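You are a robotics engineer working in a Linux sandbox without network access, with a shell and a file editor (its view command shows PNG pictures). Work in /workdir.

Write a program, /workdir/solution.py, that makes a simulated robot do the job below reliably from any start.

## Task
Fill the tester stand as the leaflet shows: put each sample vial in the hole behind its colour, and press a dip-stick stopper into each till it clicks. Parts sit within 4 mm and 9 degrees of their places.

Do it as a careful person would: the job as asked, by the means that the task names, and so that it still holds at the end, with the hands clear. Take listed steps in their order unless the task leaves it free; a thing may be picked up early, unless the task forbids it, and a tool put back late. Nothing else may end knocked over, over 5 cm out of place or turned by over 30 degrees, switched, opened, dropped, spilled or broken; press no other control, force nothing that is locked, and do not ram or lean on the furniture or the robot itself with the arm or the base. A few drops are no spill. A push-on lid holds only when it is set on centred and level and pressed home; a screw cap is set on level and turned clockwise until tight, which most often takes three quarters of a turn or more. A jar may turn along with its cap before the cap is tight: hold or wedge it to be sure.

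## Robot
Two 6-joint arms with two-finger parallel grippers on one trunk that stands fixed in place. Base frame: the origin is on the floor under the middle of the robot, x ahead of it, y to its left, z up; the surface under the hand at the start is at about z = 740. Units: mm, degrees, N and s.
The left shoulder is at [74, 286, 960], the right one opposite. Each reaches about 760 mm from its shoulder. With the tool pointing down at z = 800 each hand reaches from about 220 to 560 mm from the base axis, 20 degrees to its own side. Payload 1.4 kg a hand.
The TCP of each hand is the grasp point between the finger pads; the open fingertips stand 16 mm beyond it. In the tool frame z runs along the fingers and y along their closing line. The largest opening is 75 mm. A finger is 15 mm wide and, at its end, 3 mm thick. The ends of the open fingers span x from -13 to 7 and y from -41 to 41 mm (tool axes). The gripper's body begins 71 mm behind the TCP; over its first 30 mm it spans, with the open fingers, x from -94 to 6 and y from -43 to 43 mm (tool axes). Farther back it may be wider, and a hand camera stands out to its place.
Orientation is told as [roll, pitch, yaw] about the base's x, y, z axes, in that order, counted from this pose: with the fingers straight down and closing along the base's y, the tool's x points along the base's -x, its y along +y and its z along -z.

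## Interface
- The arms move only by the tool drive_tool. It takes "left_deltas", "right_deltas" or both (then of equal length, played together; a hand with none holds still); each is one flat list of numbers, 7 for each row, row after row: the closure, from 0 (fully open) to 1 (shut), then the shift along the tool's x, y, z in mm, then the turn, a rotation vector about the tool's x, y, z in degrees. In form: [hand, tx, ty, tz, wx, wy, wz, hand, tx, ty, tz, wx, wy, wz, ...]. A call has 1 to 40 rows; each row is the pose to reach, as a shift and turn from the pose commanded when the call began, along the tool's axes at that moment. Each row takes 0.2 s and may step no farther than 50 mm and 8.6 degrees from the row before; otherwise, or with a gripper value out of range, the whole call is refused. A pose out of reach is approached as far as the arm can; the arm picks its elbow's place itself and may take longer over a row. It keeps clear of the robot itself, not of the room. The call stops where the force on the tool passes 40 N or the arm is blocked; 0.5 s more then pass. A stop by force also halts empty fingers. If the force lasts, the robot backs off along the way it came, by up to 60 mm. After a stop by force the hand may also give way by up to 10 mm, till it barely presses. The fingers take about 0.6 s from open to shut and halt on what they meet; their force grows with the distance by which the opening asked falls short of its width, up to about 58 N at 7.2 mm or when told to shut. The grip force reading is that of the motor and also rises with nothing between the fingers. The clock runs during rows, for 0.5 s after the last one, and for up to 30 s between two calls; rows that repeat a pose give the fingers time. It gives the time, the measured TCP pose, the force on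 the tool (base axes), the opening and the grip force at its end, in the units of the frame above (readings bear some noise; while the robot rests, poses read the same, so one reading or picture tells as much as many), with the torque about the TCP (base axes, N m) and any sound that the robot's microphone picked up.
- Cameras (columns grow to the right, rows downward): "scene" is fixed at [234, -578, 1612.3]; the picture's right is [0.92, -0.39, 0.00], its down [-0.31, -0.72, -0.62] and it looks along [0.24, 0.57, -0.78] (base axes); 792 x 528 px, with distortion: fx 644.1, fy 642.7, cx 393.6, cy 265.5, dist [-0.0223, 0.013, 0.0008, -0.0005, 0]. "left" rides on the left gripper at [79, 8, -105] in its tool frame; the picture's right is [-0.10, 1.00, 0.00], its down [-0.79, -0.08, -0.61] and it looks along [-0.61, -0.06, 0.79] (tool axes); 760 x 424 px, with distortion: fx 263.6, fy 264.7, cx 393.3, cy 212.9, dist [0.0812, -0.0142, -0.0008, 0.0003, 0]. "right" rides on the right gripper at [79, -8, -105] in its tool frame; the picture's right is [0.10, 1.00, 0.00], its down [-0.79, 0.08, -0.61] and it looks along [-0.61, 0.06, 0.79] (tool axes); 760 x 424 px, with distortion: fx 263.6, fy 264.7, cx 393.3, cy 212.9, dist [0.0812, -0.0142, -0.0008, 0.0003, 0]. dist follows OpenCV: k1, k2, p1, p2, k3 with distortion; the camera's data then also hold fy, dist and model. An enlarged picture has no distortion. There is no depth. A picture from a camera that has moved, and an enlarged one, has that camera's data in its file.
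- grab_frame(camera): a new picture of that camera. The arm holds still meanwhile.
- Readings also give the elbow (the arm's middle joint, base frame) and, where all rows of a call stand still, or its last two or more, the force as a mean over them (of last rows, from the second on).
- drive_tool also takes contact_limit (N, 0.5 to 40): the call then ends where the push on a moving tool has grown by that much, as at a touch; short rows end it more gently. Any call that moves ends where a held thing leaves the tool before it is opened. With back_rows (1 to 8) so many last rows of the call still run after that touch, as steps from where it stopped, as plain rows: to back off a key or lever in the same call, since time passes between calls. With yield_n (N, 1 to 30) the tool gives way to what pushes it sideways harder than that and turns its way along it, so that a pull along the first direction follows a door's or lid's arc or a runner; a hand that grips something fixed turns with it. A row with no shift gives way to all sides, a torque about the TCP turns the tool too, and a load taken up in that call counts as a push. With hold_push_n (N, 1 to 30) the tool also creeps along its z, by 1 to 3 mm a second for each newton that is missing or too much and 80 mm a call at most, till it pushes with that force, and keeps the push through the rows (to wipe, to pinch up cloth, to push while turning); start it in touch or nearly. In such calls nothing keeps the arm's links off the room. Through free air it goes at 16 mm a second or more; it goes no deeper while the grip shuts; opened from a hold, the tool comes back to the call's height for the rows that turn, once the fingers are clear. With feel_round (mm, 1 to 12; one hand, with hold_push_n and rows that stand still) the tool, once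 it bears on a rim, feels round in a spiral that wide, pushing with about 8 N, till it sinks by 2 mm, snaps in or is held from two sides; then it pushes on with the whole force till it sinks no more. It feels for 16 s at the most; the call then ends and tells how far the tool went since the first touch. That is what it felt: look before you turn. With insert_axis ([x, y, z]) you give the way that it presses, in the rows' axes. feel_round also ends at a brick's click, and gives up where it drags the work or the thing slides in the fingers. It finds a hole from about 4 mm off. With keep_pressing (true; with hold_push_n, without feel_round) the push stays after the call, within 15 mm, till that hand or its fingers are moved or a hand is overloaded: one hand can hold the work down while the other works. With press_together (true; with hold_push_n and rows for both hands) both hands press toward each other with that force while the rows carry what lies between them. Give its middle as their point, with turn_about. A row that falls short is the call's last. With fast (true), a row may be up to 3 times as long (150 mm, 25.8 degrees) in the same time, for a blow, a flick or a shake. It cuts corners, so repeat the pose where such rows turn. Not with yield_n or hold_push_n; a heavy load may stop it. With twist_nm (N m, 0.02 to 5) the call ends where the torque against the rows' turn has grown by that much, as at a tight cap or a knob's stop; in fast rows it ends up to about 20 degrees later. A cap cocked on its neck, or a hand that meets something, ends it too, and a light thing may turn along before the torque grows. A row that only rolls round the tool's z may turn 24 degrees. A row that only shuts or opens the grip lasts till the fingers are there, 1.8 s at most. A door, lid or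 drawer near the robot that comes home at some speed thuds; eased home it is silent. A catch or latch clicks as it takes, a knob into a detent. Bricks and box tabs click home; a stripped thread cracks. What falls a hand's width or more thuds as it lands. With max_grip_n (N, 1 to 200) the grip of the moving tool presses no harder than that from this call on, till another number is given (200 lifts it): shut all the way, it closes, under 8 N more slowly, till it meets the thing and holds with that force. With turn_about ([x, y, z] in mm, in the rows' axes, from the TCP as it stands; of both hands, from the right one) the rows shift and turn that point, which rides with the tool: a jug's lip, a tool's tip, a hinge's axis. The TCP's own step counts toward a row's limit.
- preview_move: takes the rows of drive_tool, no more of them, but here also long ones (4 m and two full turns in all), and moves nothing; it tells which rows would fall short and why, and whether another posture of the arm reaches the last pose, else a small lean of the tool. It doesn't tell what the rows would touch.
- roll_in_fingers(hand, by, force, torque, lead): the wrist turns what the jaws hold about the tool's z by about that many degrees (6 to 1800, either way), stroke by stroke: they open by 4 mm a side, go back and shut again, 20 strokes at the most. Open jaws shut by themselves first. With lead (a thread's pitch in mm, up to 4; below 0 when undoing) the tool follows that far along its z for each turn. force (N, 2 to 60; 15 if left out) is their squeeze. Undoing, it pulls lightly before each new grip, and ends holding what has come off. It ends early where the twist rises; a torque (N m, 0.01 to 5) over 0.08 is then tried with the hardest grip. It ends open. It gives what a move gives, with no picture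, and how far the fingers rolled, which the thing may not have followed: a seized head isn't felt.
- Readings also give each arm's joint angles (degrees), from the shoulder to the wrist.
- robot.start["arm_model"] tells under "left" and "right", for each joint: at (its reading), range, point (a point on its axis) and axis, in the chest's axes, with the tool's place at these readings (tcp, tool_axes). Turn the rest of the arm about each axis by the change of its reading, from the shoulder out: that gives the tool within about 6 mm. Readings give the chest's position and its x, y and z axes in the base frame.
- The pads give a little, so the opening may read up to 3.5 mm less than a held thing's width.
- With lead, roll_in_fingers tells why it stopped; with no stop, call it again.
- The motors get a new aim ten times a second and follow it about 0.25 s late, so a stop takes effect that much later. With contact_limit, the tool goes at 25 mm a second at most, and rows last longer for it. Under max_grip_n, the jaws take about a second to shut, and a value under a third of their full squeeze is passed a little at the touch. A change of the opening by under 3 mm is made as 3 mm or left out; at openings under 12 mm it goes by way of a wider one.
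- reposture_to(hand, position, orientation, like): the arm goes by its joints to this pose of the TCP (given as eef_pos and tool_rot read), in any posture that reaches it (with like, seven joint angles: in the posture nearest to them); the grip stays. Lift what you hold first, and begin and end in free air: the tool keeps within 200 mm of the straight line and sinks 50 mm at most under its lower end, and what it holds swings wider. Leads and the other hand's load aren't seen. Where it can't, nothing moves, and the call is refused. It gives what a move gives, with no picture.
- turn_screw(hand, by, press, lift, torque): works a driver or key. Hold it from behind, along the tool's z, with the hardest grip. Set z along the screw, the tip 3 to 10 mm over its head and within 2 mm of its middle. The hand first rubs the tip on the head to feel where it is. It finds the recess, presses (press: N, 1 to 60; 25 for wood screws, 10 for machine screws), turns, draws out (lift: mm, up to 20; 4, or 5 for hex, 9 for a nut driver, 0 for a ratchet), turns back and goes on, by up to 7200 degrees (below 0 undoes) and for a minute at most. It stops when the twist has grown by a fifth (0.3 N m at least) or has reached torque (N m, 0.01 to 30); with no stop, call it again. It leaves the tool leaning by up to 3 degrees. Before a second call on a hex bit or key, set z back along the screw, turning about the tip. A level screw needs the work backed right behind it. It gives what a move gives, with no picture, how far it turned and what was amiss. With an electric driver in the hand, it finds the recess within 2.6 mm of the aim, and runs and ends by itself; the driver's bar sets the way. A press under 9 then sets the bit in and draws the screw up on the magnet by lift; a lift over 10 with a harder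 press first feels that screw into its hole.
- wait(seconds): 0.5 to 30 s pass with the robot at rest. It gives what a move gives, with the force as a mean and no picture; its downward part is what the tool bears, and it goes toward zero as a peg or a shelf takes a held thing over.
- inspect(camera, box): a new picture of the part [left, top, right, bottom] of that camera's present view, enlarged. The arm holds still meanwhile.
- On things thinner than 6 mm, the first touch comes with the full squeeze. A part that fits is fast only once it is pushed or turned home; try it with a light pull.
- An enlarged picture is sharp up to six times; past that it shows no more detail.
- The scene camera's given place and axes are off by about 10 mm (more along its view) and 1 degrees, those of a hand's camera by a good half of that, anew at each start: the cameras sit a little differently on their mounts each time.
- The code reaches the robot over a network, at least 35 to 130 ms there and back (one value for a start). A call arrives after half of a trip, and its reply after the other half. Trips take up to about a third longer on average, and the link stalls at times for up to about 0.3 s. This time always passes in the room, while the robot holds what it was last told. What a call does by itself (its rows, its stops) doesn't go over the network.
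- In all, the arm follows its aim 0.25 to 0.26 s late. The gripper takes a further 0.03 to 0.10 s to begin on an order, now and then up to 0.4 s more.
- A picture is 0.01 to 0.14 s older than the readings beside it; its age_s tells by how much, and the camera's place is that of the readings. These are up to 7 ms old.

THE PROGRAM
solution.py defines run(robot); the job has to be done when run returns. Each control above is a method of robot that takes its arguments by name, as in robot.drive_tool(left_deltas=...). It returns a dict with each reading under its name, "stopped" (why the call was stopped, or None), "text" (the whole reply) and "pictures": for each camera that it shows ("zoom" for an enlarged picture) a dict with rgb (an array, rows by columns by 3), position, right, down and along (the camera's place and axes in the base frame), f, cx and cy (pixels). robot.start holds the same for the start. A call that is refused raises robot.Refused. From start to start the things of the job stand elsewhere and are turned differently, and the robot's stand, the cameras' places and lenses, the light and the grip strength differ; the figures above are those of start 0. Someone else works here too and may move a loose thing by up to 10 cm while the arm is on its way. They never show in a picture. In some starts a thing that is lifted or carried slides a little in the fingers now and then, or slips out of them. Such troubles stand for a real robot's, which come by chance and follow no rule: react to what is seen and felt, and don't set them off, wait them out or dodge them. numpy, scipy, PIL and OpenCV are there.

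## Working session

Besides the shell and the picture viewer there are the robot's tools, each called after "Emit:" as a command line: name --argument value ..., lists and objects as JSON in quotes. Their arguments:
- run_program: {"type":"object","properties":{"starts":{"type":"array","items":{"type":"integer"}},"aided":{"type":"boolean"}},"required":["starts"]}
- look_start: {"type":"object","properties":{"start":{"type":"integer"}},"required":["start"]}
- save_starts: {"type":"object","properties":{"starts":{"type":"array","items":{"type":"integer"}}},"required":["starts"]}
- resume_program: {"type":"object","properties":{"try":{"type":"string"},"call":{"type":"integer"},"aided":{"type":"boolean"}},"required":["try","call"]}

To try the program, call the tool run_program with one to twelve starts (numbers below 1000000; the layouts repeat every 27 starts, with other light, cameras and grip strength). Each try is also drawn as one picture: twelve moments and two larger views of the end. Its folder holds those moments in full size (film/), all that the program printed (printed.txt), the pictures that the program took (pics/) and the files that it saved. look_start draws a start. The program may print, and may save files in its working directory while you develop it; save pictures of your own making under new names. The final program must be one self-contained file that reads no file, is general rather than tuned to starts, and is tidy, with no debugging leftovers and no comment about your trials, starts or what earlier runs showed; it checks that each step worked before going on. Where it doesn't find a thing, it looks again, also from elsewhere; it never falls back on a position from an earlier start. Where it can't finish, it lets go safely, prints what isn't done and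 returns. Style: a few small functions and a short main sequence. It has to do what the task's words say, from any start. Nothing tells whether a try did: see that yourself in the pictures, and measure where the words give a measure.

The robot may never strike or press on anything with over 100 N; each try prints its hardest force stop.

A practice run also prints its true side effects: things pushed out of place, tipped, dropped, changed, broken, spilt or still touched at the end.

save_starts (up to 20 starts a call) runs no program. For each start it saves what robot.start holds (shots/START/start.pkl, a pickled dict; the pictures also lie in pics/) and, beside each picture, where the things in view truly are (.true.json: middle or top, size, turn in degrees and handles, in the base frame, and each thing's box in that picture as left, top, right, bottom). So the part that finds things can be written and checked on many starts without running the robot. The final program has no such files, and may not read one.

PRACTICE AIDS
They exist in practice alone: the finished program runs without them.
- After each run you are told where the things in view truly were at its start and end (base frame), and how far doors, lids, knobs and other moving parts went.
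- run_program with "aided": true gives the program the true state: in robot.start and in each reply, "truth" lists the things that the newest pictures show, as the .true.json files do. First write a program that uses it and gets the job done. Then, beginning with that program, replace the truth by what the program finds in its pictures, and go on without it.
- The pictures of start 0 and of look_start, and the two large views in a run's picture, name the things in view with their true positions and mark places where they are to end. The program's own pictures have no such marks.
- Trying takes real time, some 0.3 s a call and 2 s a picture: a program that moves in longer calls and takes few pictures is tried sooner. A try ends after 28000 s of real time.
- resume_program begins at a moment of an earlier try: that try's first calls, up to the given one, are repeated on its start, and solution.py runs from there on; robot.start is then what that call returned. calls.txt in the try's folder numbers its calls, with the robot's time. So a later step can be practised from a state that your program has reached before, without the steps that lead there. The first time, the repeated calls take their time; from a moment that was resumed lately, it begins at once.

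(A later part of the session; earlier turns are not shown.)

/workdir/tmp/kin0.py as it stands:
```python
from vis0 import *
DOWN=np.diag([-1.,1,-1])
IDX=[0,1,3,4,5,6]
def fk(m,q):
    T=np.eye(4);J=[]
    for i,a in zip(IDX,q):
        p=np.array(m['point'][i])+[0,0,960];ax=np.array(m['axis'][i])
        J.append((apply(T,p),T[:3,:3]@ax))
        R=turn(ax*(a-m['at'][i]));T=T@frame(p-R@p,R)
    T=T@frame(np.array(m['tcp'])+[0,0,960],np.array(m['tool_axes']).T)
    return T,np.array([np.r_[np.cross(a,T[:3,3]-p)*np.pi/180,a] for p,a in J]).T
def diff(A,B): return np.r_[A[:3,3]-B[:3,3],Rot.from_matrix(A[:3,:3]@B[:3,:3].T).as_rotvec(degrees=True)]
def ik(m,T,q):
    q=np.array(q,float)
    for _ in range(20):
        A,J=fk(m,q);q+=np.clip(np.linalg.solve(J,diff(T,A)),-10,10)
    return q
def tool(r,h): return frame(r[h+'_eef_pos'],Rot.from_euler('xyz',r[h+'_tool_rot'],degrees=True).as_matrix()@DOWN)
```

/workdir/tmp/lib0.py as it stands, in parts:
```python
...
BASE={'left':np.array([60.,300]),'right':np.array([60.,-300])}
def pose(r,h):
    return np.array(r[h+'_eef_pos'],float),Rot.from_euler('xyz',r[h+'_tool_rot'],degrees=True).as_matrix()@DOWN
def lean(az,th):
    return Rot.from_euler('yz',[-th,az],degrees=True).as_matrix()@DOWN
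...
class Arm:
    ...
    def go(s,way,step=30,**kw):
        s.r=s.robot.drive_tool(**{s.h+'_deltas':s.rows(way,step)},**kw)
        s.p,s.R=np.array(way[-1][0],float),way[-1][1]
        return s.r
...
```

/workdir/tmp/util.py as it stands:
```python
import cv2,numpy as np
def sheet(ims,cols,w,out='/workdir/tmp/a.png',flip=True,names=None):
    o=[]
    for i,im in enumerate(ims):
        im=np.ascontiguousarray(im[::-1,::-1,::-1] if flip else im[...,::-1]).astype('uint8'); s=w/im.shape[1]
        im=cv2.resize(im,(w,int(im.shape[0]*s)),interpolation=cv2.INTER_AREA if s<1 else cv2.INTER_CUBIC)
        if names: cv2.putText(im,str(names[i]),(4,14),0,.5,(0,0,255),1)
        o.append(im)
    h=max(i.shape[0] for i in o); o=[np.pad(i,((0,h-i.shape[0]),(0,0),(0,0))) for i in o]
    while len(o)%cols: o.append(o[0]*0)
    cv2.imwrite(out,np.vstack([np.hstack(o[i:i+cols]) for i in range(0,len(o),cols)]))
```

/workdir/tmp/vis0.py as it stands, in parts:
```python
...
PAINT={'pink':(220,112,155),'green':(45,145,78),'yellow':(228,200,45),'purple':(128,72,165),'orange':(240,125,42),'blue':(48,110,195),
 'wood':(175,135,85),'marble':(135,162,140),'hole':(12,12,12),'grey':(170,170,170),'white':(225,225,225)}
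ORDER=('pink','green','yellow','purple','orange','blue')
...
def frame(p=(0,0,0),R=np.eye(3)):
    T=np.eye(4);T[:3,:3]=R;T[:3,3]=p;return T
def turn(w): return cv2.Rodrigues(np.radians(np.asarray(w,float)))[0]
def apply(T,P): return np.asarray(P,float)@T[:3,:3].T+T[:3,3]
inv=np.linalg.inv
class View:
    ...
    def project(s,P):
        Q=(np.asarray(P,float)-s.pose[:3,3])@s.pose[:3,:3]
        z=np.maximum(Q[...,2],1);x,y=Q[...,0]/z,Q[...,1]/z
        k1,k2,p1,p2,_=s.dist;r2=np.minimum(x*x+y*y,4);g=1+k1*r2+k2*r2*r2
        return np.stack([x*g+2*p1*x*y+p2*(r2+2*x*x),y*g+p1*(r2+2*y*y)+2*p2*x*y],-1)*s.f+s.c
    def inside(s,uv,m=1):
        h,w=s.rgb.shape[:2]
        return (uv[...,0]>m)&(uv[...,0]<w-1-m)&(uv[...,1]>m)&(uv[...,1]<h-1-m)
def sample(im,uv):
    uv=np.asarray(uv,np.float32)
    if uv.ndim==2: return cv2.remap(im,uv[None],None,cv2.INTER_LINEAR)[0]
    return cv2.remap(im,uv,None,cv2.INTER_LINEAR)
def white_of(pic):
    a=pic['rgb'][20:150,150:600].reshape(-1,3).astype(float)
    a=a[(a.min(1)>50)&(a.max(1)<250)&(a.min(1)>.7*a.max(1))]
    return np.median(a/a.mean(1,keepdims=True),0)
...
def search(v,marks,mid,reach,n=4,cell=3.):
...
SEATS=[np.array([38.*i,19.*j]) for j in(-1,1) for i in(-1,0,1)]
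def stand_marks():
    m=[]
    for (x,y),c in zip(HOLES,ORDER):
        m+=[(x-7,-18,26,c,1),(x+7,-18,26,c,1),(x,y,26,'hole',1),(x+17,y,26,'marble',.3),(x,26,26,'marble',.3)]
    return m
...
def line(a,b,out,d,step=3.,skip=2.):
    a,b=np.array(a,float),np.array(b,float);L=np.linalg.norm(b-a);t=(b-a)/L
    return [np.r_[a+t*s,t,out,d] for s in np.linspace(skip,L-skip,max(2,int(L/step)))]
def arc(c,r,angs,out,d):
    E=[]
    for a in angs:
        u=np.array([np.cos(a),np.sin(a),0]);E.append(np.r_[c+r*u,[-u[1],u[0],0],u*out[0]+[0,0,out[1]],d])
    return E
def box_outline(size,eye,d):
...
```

View /workdir/tmp/a.png

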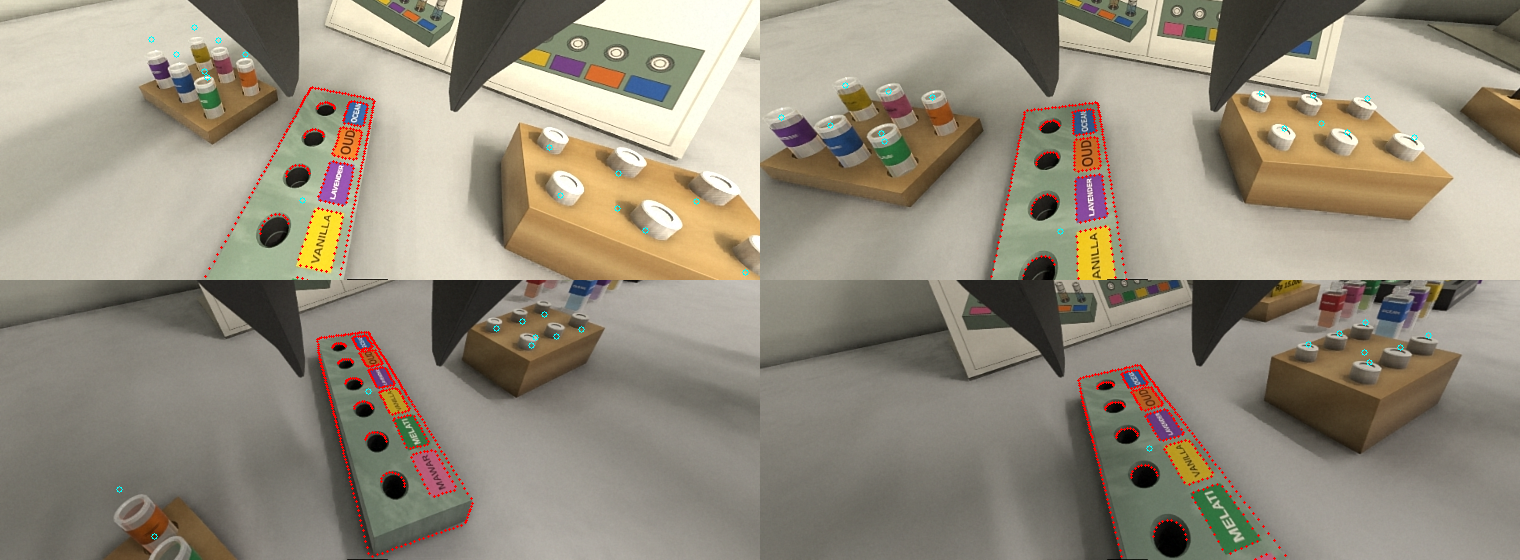

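```bash
cd /workdir; cat > tmp/vis1.py <<'E'
from vis0 import *
from scipy.ndimage import gaussian_filter1d
def tint(c):
    c=np.asarray(c,float)+6; s=c.sum(-1,keepdims=True)
    return np.concatenate([c/s,np.log(s)],-1)
def chroma(a,b):
    d=tint(PAINT[a])-tint(PAINT[b]); d*=[0,0,0,1] if 'hole' in (a,b) else [1,1,1,0]
    return d/(d@d)
def tube(c,r,z0,z1,eye,side,foot=None,top=None):
    e=eye[:2]-c;a=np.arctan2(e[1],e[0]);h=np.arccos(r/np.linalg.norm(e));E=[]
    for b in(a-h,a+h):
        u=np.array([np.cos(b),np.sin(b),0]);p=np.r_[c,0]+r*u
        E+=line(p+[0,0,z0],p+[0,0,z1],u,side,1.5,1)
    for z,o,d in((z0,-1,foot),(z1,1,top)):
        if d is not None: E+=arc(np.r_[c,z],r,a+np.linspace(-1.1,1.1,9),(0,o),d)
    return E
def hidden(P,eye,cyl):
    out=np.zeros(len(P),bool)
    for c,r,z0,z1 in cyl:
        d=eye-P;m=P[:,:2]-c;A=(d[:,:2]**2).sum(1);B=(m*d[:,:2]).sum(1);C=(m*m).sum(1)-r*r
        D=B*B-A*C;q=np.sqrt(np.maximum(D,0));t0,t1=(-B-q)/A,(-B+q)/A
        out|=(C>0)&(D>0)&(t0>0)&(P[:,2]+t0*d[:,2]<z1)&(P[:,2]+t1*d[:,2]>z0)
    return out
G=dict(hy=10,hr=7.6,hd=1.6,lw=14.5,lh=9,ly=-18,b0=27.5,b1=42,br=7.1,sr=7,s0=46,s1=57,pitch=34,sp=38)
def stand_edges(eye):
    hy,hr,hd,lw,lh,ly=[G[k] for k in 'hy hr hd lw lh ly'.split()]
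    E=box_outline((216,64,26),eye,chroma('marble','grey'))
    for i,c in enumerate(ORDER):
        x=(i-2.5)*G['pitch'];d=chroma(c,'marble')
        for s in(-1,1):
            E+=line((x-lw,ly+s*lh,26),(x+lw,ly+s*lh,26),(0,s,0),d,2.78)+line((x+s*lw,ly-lh,26),(x+s*lw,ly+lh,26),(s,0,0),d,2.78)
        a=np.arctan2(hy-eye[1],x-eye[0])
        E+=arc(np.array([x,hy,26-hd]),hr,a+np.linspace(-1.3,1.3,12),(1,0),chroma('hole','marble'))
    return np.array(E)
VC=('purple','blue','green','yellow','pink','orange')
def vial_edges(eye):
    E=box_outline((110,72,16),eye,chroma('wood','grey'))
    for c,k in zip(SEATS,VC): E+=tube(c*G['sp']/38,G['br'],G['b0'],G['b1'],eye,chroma(k,'wood'),chroma(k,'grey'),chroma(k,'grey'))
    E=np.array(E);return E if G.get('all') else E[~hidden(E[:,:3],eye,[(c,8,0,52) for c in SEATS])]
def stop_edges(eye):
    E=box_outline((110,72,46),eye,chroma('wood','grey'));d=chroma('white','wood')
    for c in SEATS:
        c=c*G['sp']/38;a=np.arctan2(*(c-eye[:2])[::-1])
        E+=tube(c,G['sr'],G['s0'],G['s1'],eye,d,d)+arc(np.r_[c,G['s1']],G['sr'],a+np.linspace(-1.1,1.1,9),(0,1),d)
    E=np.array(E);return E if G.get('all') else E[~hidden(E[:,:3],eye,[(c,8,0,58) for c in SEATS])]
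def measure(v,T,E,span):
    P=apply(T,E[:,:3]);uv=v.project(P)
    t=v.project(P+E[:,3:6]@T[:3,:3].T*.1)-uv;t/=np.linalg.norm(t,axis=1,keepdims=True)+1e-9
    n=t[:,::-1]*[1,-1];n*=np.sign(((v.project(P+E[:,6:9]@T[:3,:3].T*.1)-uv)*n).sum(1))[:,None]
    k=int(span*2)+10;s=np.arange(-k,k+1)*.5;r=np.arange(len(P))
    prof=sum(sample(v.rgb,(uv+t*o)[:,None]+n[:,None]*s[None,:,None]) for o in(-2,-1,0,1,2))/5
    fall=lambda f:-gaussian_filter1d(f,2,axis=1,order=1,mode='nearest')*8
    gr=fall((tint(prof)*E[:,None,9:]).sum(2))
    peak=(gr>=np.roll(gr,1,1))&(gr>np.roll(gr,-1,1))&(abs(s)<=span)&(gr>.25)
    i=np.where(peak,np.minimum(gr,1)*np.exp(-.5*(s/span)**2),-abs(s)).argmax(1)
    ok=peak[r,i]
    gr=fall((prof*(prof[r,i-5]-prof[r,i+5])[:,None]).sum(2))
    i=np.where(abs(s-s[i,None])<=1.5,gr,-1e9).argmax(1)
    a,b,c=gr[r,i-1],gr[r,i],gr[r,i+1]
    off=s[i]+np.clip(.25*(a-c)/np.minimum(a-2*b+c,-1e-9),-.5,.5)
    seen=v.inside(uv,span+3)
    return P,uv,n,off,seen,seen&ok
def refine(v,T,edges,spans=(7,7,4,4,2,2,1,1),px=None):
    tot=np.zeros(6)
    for span in spans:
        eye=apply(inv(T),v.pose[:3,3]);E=edges(eye)
        px=v.f[0]/np.median(np.linalg.norm(E[:,:3]-eye,axis=1));sp=max(span*px,2.5)
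        P,uv,n,off,seen,ok=measure(v,T,E,sp)
        if ok.sum()<12: return T,0,9
        c=P[ok].mean(0);I=np.eye(3)
        J=np.stack([((v.project(P+d*.01)-uv)*n).sum(1)*100 for d in list(I)+[np.cross(a,P-c)*np.pi/180 for a in I]],1)
        x=np.zeros(6);pr=np.diag([1/30,1/30,1/30,1/4,1/4,1/10])**2
        for sc in(1,.7,.5,.35,.25,.25):
            sig=max(sp*sc,.5);w=ok/(1+((off-J@x)/sig)**2)**2/sig**2
            x=np.linalg.solve(J.T@(J*w[:,None])+pr,J.T@(w*off)-pr@tot)
        tot+=x;R=turn(x[3:]);T=frame(c+x[:3]-R@c,R)@T
    res=off-J@x;good=ok&(abs(res)<max(1,.5*px))
    return T,good.sum()/max(seen.sum(),60),np.sqrt(np.mean(res[good]**2))
def moved(T,E):
    E=E.copy();E[:,:3]=apply(T,E[:,:3]);E[:,3:6]=E[:,3:6]@T[:3,:3].T;E[:,6:9]=E[:,6:9]@T[:3,:3].T;return E
def true_poses(truth):
    out=[]
    for key in('marble','sample','dip'):
        t=[t for t in truth if key in t['name']]
        out.append(frame(np.r_[np.mean([a['centre'][:2] for a in t],0),740],turn([0,0,t[0]['yaw']])))
    return out
EDG=(stand_edges,vial_edges,stop_edges)
def world_edges(Ts): return lambda eye:np.vstack([moved(T,f(apply(inv(T),eye))) for T,f in zip(Ts,EDG)])
E
cat > tmp/t2.py <<'E'
import sys,pickle,time;sys.path.insert(0,'tmp')
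from kin0 import *;from vis1 import *;from util import *
np.set_printoptions(precision=1)
res={}
for s in (3,7,18):
    L=pickle.load(open(f'runs/005_start{s}/log.pkl','rb'));st=pickle.load(open(f'shots/{s}/start.pkl','rb'));X={}
    for k,e in enumerate(L):
        h=e['h'];v=View(e['pic'],white_of(st['pictures'][h]));Ts=true_poses(e['truth'])
        if h not in X:
            T=refine(v,search(v,stand_marks(),(530,0),300,n=1)[0][1],stand_edges)[0];D=T@inv(Ts[0])
        else: D=v.pose@inv(v.pose@X[h])
        D,q,rms=refine(v,D,world_edges(Ts),(9,9,6,4,4,2,2,1.5))
        cam=inv(D)@v.pose;X[h]=inv(v.pose)@cam
        own=[refine(v,D@T,f,(2,2,1,1)) for T,f in zip(Ts,EDG)]
        if s==18 and k%3==0: print(s,h[0],k,'q %.2f %.2f'%(q,rms),diff(X[h],np.eye(4)),[('%.2f'%o[1],str(diff(inv(D)@o[0],T)[3:5])) for o,T in zip(own,Ts)])
        res.setdefault((s,h),[]).append(dict(r={k:v for k,v in e['r'].items() if k!='truth'},read=v.pose,true=cam,D=D,Ts=Ts,k=k,q=q,tgt=e['tgt']))
pickle.dump(res,open('tmp/res1.pkl','wb'))
from scipy.optimize import least_squares
for (s,h),L in res.items():
    m=pickle.load(open(f'shots/{s}/start.pkl','rb'))['arm_model'][h];L=[e for e in L if e['q']>.5]
    def f(x,w=3):
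        o=[]
        for e in L:
            q=np.array(e['r'][h+'_joint angles'])[IDX];T=fk(m,q)[0]
            M=inv(T)@e['read'];o.append(diff(fk(m,q+x[:6])[0]@M@frame(x[6:9],turn(x[9:12]))@inv(M),e['true']@inv(M))*[1,1,1,w,w,w])
        return np.r_[np.ravel(o),x[:6]/3,x[6:9]/5,x[9:]/.5]
    x=least_squares(f,np.zeros(12)).x
    print(s,h,len(L),'dq',x[:6],'mount',x[6:],'rms',np.sqrt((f(x,1)[:-12].reshape(-1,6)**2).mean(0)))
    print('    tool-const sd',np.std([diff(inv(e['read'])@e['true'],np.eye(4)) for e in L],0))
E
python3 tmp/t2.py
```

```text
18 l 0 q 0.58 0.40 [11.9  2.7 -8.9  1.1 -2.3  2.5] [('0.76', '[-2.9 -0.4]'), ('0.87', '[0.  0.5]'), ('0.11', '[-0.1 -3.1]')]
18 l 3 q 0.77 0.44 [14.4  2.3 -8.2  1.6 -2.5  3. ] [('0.88', '[-1.2  0.2]'), ('0.75', '[-0.1  0.7]'), ('0.76', '[-0.2 -0.2]')]
18 l 6 q 0.85 0.36 [14.9  1.5 -8.5  1.8 -2.4  3.1] [('0.94', '[-0.9  0.5]'), ('0.00', '[-0. -0.]'), ('0.73', '[ 0.1 -0. ]')]
18 l 9 q 0.74 0.40 [15.1  1.4 -9.8  2.  -2.7  2.7] [('0.75', '[-0.7  0.3]'), ('0.00', '[ 0. -0.]'), ('0.74', '[0.1 0.2]')]
18 l 12 q 0.58 0.40 [10.4  1.  -9.7  1.  -2.9  2.6] [('0.29', '[ 1.3 -1.2]'), ('0.78', '[0.2 0.4]'), ('0.77', '[0. 0.]')]
18 l 15 q 0.61 0.46 [10.8  0.9 -8.3  1.1 -3.1  2.2] [('0.43', '[1.3 0.6]'), ('0.79', '[0.2 0.6]'), ('0.66', '[0. 0.]')]
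18 l 18 q 0.62 0.46 [10.6  0.7 -8.3  1.4 -3.   2.2] [('0.52', '[0.1 0.2]'), ('0.76', '[0.2 0.4]'), ('0.72', '[0.  0.1]')]
18 l 21 q 0.57 0.37 [10.3  0.8 -9.1  1.1 -3.   2.6] [('0.29', '[ 0.2 -0.4]'), ('0.79', '[0.2 0.6]'), ('0.77', '[0. 0.]')]
18 r 24 q 0.85 0.35 [16.8 -4.3 -8.1 -3.6 -1.6 -2.2] [('0.89', '[-0.3 -0.1]'), ('0.86', '[-0.3 -0.3]'), ('0.80', '[ 0.1 -0.5]')]
18 r 27 q 0.91 0.40 [17.7 -3.2 -8.7 -3.6 -1.5 -2.2] [('0.98', '[-0.3 -0.1]'), ('0.80', '[ 0.2 -0.2]'), ('0.00', '[-0. -0.]')]
18 r 30 q 0.85 0.44 [18.  -0.  -9.5 -3.5 -1.4 -1.9] [('1.00', '[-0.4  0.2]'), ('0.71', '[ 0.  -0.1]'), ('0.00', '[-0. -0.]')]
18 r 33 q 0.57 0.38 [13.2 -9.2 -7.7 -4.  -2.  -2.1] [('0.38', '[-0.4 -0. ]'), ('0.58', '[-0.4 -0.6]'), ('0.82', '[-0.2  0.3]')]
18 r 36 q 0.71 0.36 [14.2 -1.  -9.6 -2.5 -2.2 -2.9] [('0.67', '[-0.5 -0.1]'), ('0.61', '[ 0.  -0.1]'), ('0.88', '[-0.1  0.2]')]
18 r 39 q 0.80 0.35 [ 13.9   0.1 -10.3  -2.7  -1.8  -2.6] [('0.74', '[-0.5  0. ]'), ('0.83', '[-0.2 -0. ]'), ('0.86', '[-0.1 -0. ]')]
18 r 42 q 0.71 0.39 [ 12.9  -1.1 -12.4  -3.7  -1.6  -1.8] [('0.62', '[-0.3 -0.1]'), ('0.75', '[-0.7  0.5]'), ('0.80', '[-0.1 -0.1]')]
3 left 20 dq [-0.5  0.7 -0.7  1.1 -0.3  0.1] mount [-3.6 -1.6 -2.3 -0.7  0.1  0.2] rms [0.6 0.8 1.3 0.2 0.3 0.2]
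    tool-const sd [1.6 1.7 0.9 0.3 0.2 0.2]
3 right 22 dq [ 0.3 -0.1  0.8 -0.7  1.1  0.3] mount [ 1.1  4.6 12.8 -0.2  0.4  0.3] rms [0.5 0.7 0.4 0.2 0.2 0.1]
    tool-const sd [1.1 0.5 0.8 0.3 0.1 0.2]
7 left 21 dq [-0.1  0.6 -0.6  0.9  0.2 -2.2] mount [ 0.3  1.6  4.3 -0.4 -0.1 -0. ] rms [0.5 0.9 0.9 0.3 0.3 0.1]
    tool-const sd [0.9 1.4 0.5 0.3 0.2 0.3]
7 right 21 dq [-0.5  2.5 -2.6  4.1  0.3 -4.7] mount [-0.2  6.6 19.5  0.9  0.5  0.1] rms [1.2 4.2 1.1 0.3 0.2 0.2]
    tool-const sd [3.9 3.1 1.4 0.2 0.5 0.7]
18 left 21 dq [-0.7  0.5 -0.4  1.1 -0.9 -4.2] mount [ 0.7  3.  -7.4  0.4  0.   0.2] rms [1.1 1.4 0.8 0.2 0.3 0.1]
    tool-const sd [2.1 0.9 0.5 0.3 0.2 0.2]
18 right 22 dq [ 1.4 -1.3  2.2 -3.   2.6  0.8] mount [  6.6  -2.4 -12.2  -1.7  -0.2  -0.3] rms [1.2 1.3 1.9 0.3 0.2 0.1]
    tool-const sd [2.2 2.8 2.2 0.6 0.3 0.6]
```

```bash
cd /workdir; cat > tmp/t3.py <<'E'
import sys,pickle,time;sys.path.insert(0,'tmp')
from kin0 import *;from vis1 import *;from util import *
np.set_printoptions(precision=2)
res=pickle.load(open('tmp/res1.pkl','rb'));keys=list(G)
for it in range(2):
  HH=0;bb=0
  for (s,h),Ls in res.items():
    L=pickle.load(open(f'runs/005_start{s}/log.pkl','rb'));st=pickle.load(open(f'shots/{s}/start.pkl','rb'))
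    H=0;b=0
    for e in Ls:
        if 'zoom' not in L[e['k']]: continue
        v=View(L[e['k']]['zoom'],white_of(st['pictures'][h]))
        for T,f in zip(e['Ts'],EDG):
            T,q,rms=refine(v,e['D']@T,f,(2,2,1,1))
            if q<.6: continue
            G['all']=1;eye=apply(inv(T),v.pose[:3,3]);E=f(eye)
            P,uv,n,off,seen,ok=measure(v,T,E,5);c=P.mean(0);I=np.eye(3)
            if ok.sum()<150: G['all']=0;continue
            J=[((v.project(P+d*.01)-uv)*n).sum(1)*100 for d in list(I)+[np.cross(a,P-c)*np.pi/180 for a in I]]
            for k in keys:
                G[k]+=1e-4;J.append(((v.project(apply(T,f(eye)[:,:3]))-uv)*n).sum(1)*1e4);G[k]-=1e-4
            J+=[((uv-v.c)*n).sum(1)*.01,((uv-v.c)*n)[:,1]*.01];G['all']=0
            J=np.array(J).T;w=ok/(1+(off/1.)**2)**2;A=J.T@(J*w[:,None]);g=J.T@(w*off)
            Ai=inv(A[:6,:6]+np.eye(6)*1e-3);H=H+A[6:,6:]-A[6:,:6]@Ai@A[:6,6:];b=b+g[6:]-A[6:,:6]@Ai@g[:6]
    if it: print(s,h,np.linalg.solve(H+np.eye(len(b))*.5,b))
    HH=HH+H;bb=bb+b
  x=np.linalg.solve(HH+np.eye(len(b))*.5,bb)
  for k,d in zip(keys,x): G[k]+=d
  print({k:round(float(G[k]),2) for k in keys},x[-2:])
print({k:v for k,v in L[5]['zoom'].items() if k!='rgb'})
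E
python3 tmp/t3.py
cat tmp/lib0.py > solution.py; cat >> solution.py <<'E'
def look(robot,h,P,half):
    pic=robot.grab_frame(camera=h)['pictures'][h]
    d=np.array(P)-pic['position'];z=d@pic['along'];u=pic['cx']+pic['f']*(d@pic['right'])/z;v=pic['cy']+pic['f']*(d@pic['down'])/z;r=half*pic['f']/z
    return robot.inspect(camera=h,box=[int(u-r*1.5),int(v-r),int(u+r*1.5),int(v+r)])['pictures']['zoom']
def run(robot):
    L=Arm(robot,'left');R=Arm(robot,'right');log=[]
    p=np.array([420,60,930.])
    L.go([(p,lean(-20,30))]*2)
    R.go([((380,-90,930),lean(70,50))]*2)
    for g in (0,.5,.81,1):
        L.g=R.g=g;L.go([(L.p,L.R)]*2);R.go([(R.p,R.R)]*2)
        print(L.r['left_width'],R.r['right_width'])
        for h in BASE: log.append((h,g,R.r,robot.inspect(camera=h,box=[266,130,520,272])['pictures']['zoom']))
        if g in(0,):
            log.append(('side',g,R.r,look(robot,'right',p+[-30,0,50],90)))
            log.append(('side',g,R.r,look(robot,'right',p,40)))
    pickle.dump(log,open('log.pkl','wb'))
E
```

```text
{'hy': 10.13, 'hr': 7.62, 'hd': 2.14, 'lw': 14.59, 'lh': 9.11, 'ly': -18.04, 'b0': 26.8, 'b1': 42.82, 'br': 7.14, 'sr': 7.04, 's0': 46.22, 's1': 56.84, 'pitch': 34.08, 'sp': 38.11} [-0.14 -0.19]
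3 left [-0.3  -0.    0.25  0.    0.05 -0.37 -0.21  0.53 -0.02 -0.03  0.31  0.66  0.1   0.01 -0.05 -0.76]
3 right [ 0.11  0.1   0.24  0.13  0.01  0.11 -0.48  0.41  0.01 -0.    0.01 -0.02  0.13  0.01 -0.   -0.22]
7 left [ 0.07  0.01  0.14  0.08 -0.03  0.09 -0.24  0.62  0.02  0.    0.    0.    0.07  0.01  0.02 -0.71]
7 right [ 0.06  0.03  0.07  0.03  0.08  0.04  0.    0.    0.    0.    0.01 -0.07  0.07  0.02  0.08 -0.13]
18 left [-0.22  0.05  0.24  0.12  0.03 -0.27 -0.41  0.37  0.03  0.    0.    0.    0.15  0.03  0.01 -0.22]
18 right [-0.13 -0.   -0.02  0.01  0.08 -0.08 -0.29  0.42 -0.06  0.01  0.03  0.    0.    0.04 -0.01 -0.27]
{'hy': 10.15, 'hr': 7.64, 'hd': 2.24, 'lw': 14.62, 'lh': 9.15, 'ly': -18.09, 'b0': 26.44, 'b1': 43.16, 'br': 7.15, 'sr': 7.05, 's0': 46.22, 's1': 56.8, 'pitch': 34.13, 'sp': 38.14} [-0.07 -0.2 ]
{'position': array([454.9, 119.7, 894.1]), 'right': array([0.51, 0.86, 0.05]), 'down': array([ 0.31, -0.23,  0.92]), 'along': array([ 0.8 , -0.46, -0.38]), 'f': 546.2, 'cx': 380.7, 'cy': 402.3, 'age_s': 0.038}
```

Emit:
run_program --starts '[3]'

```text
start 3: the program ran to its end; ended at 17 s after 22 calls; force stops 0; side effects: none; picture: runs/006_start3/film.png
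truly, at the start (base frame, mm): marble tester stand middle [545.0, -69.0, 753.0], turned 22.0 degrees; pink sample vial middle [534.0, 103.0, 768.0], turned -92.0 degrees; green sample vial middle [495.0, 66.0, 768.0], turned -92.0 degrees; yellow sample vial middle [535.0, 141.0, 768.0], turned -92.0 degrees; purple sample vial middle [497.0, 142.0, 768.0], turned -92.0 degrees; orange sample vial middle [533.0, 65.0, 768.0], turned -92.0 degrees; blue sample vial middle [496.0, 104.0, 768.0], turned -92.0 degrees; dip-stick stopper middle [545.0, -193.0, 772.0], turned -82.0 degrees; dip-stick stopper middle [550.0, -231.0, 772.0], turned -82.0 degrees; dip-stick stopper middle [555.0, -269.0, 772.0], turned -82.0 degrees; dip-stick stopper middle [583.0, -188.0, 772.0], turned -82.0 degrees; dip-stick stopper middle [588.0, -226.0, 772.0], turned -82.0 degrees; dip-stick stopper middle [593.0, -263.0, 772.0], turned -82.0 degrees; stopper block middle [569.0, -228.0, 763.0], turned -82.0 degrees; vial block middle [515.0, 103.0, 748.0], turned -92.0 degrees; blue roll-on bottle middle [495.0, -448.0, 773.0], turned -90.0 degrees
truly, at the end (base frame, mm): marble tester stand middle [545.0, -69.0, 753.0], turned 22.0 degrees; pink sample vial middle [534.0, 103.0, 768.0], turned -92.0 degrees; green sample vial middle [495.0, 66.0, 768.0], turned -92.0 degrees; yellow sample vial middle [535.0, 141.0, 768.0], turned -92.0 degrees; purple sample vial middle [497.0, 142.0, 768.0], turned -92.0 degrees; orange sample vial middle [533.0, 65.0, 768.0], turned -92.0 degrees; blue sample vial middle [496.0, 104.0, 768.0], turned -92.0 degrees; dip-stick stopper middle [545.0, -193.0, 772.0], turned -82.0 degrees; dip-stick stopper middle [550.0, -231.0, 772.0],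 turned -82.0 degrees; dip-stick stopper middle [555.0, -269.0, 772.0], turned -82.0 degrees; dip-stick stopper middle [583.0, -188.0, 772.0], turned -82.0 degrees; dip-stick stopper middle [588.0, -226.0, 772.0], turned -82.0 degrees; dip-stick stopper middle [593.0, -263.0, 772.0], turned -82.0 degrees; vial block middle [515.0, 103.0, 748.0], turned -92.0 degrees; stopper block middle [569.0, -228.0, 763.0], turned -82.0 degrees; blue roll-on bottle middle [495.0, -448.0, 773.0], turned -90.0 degrees
75.0 75.0
38.1 38.1
13.9 13.9
0.0 0.0
```

```bash
cd /workdir; python3 - <<'E'
import sys,pickle;sys.path.insert(0,'tmp')
from util import *
L=pickle.load(open('runs/006_start3/log.pkl','rb'))
sheet([(L[i][3]['rgb']/255.)**.6*255 for i in (1,7,2,3)],2,760)
E
```

```text
(no output)
```

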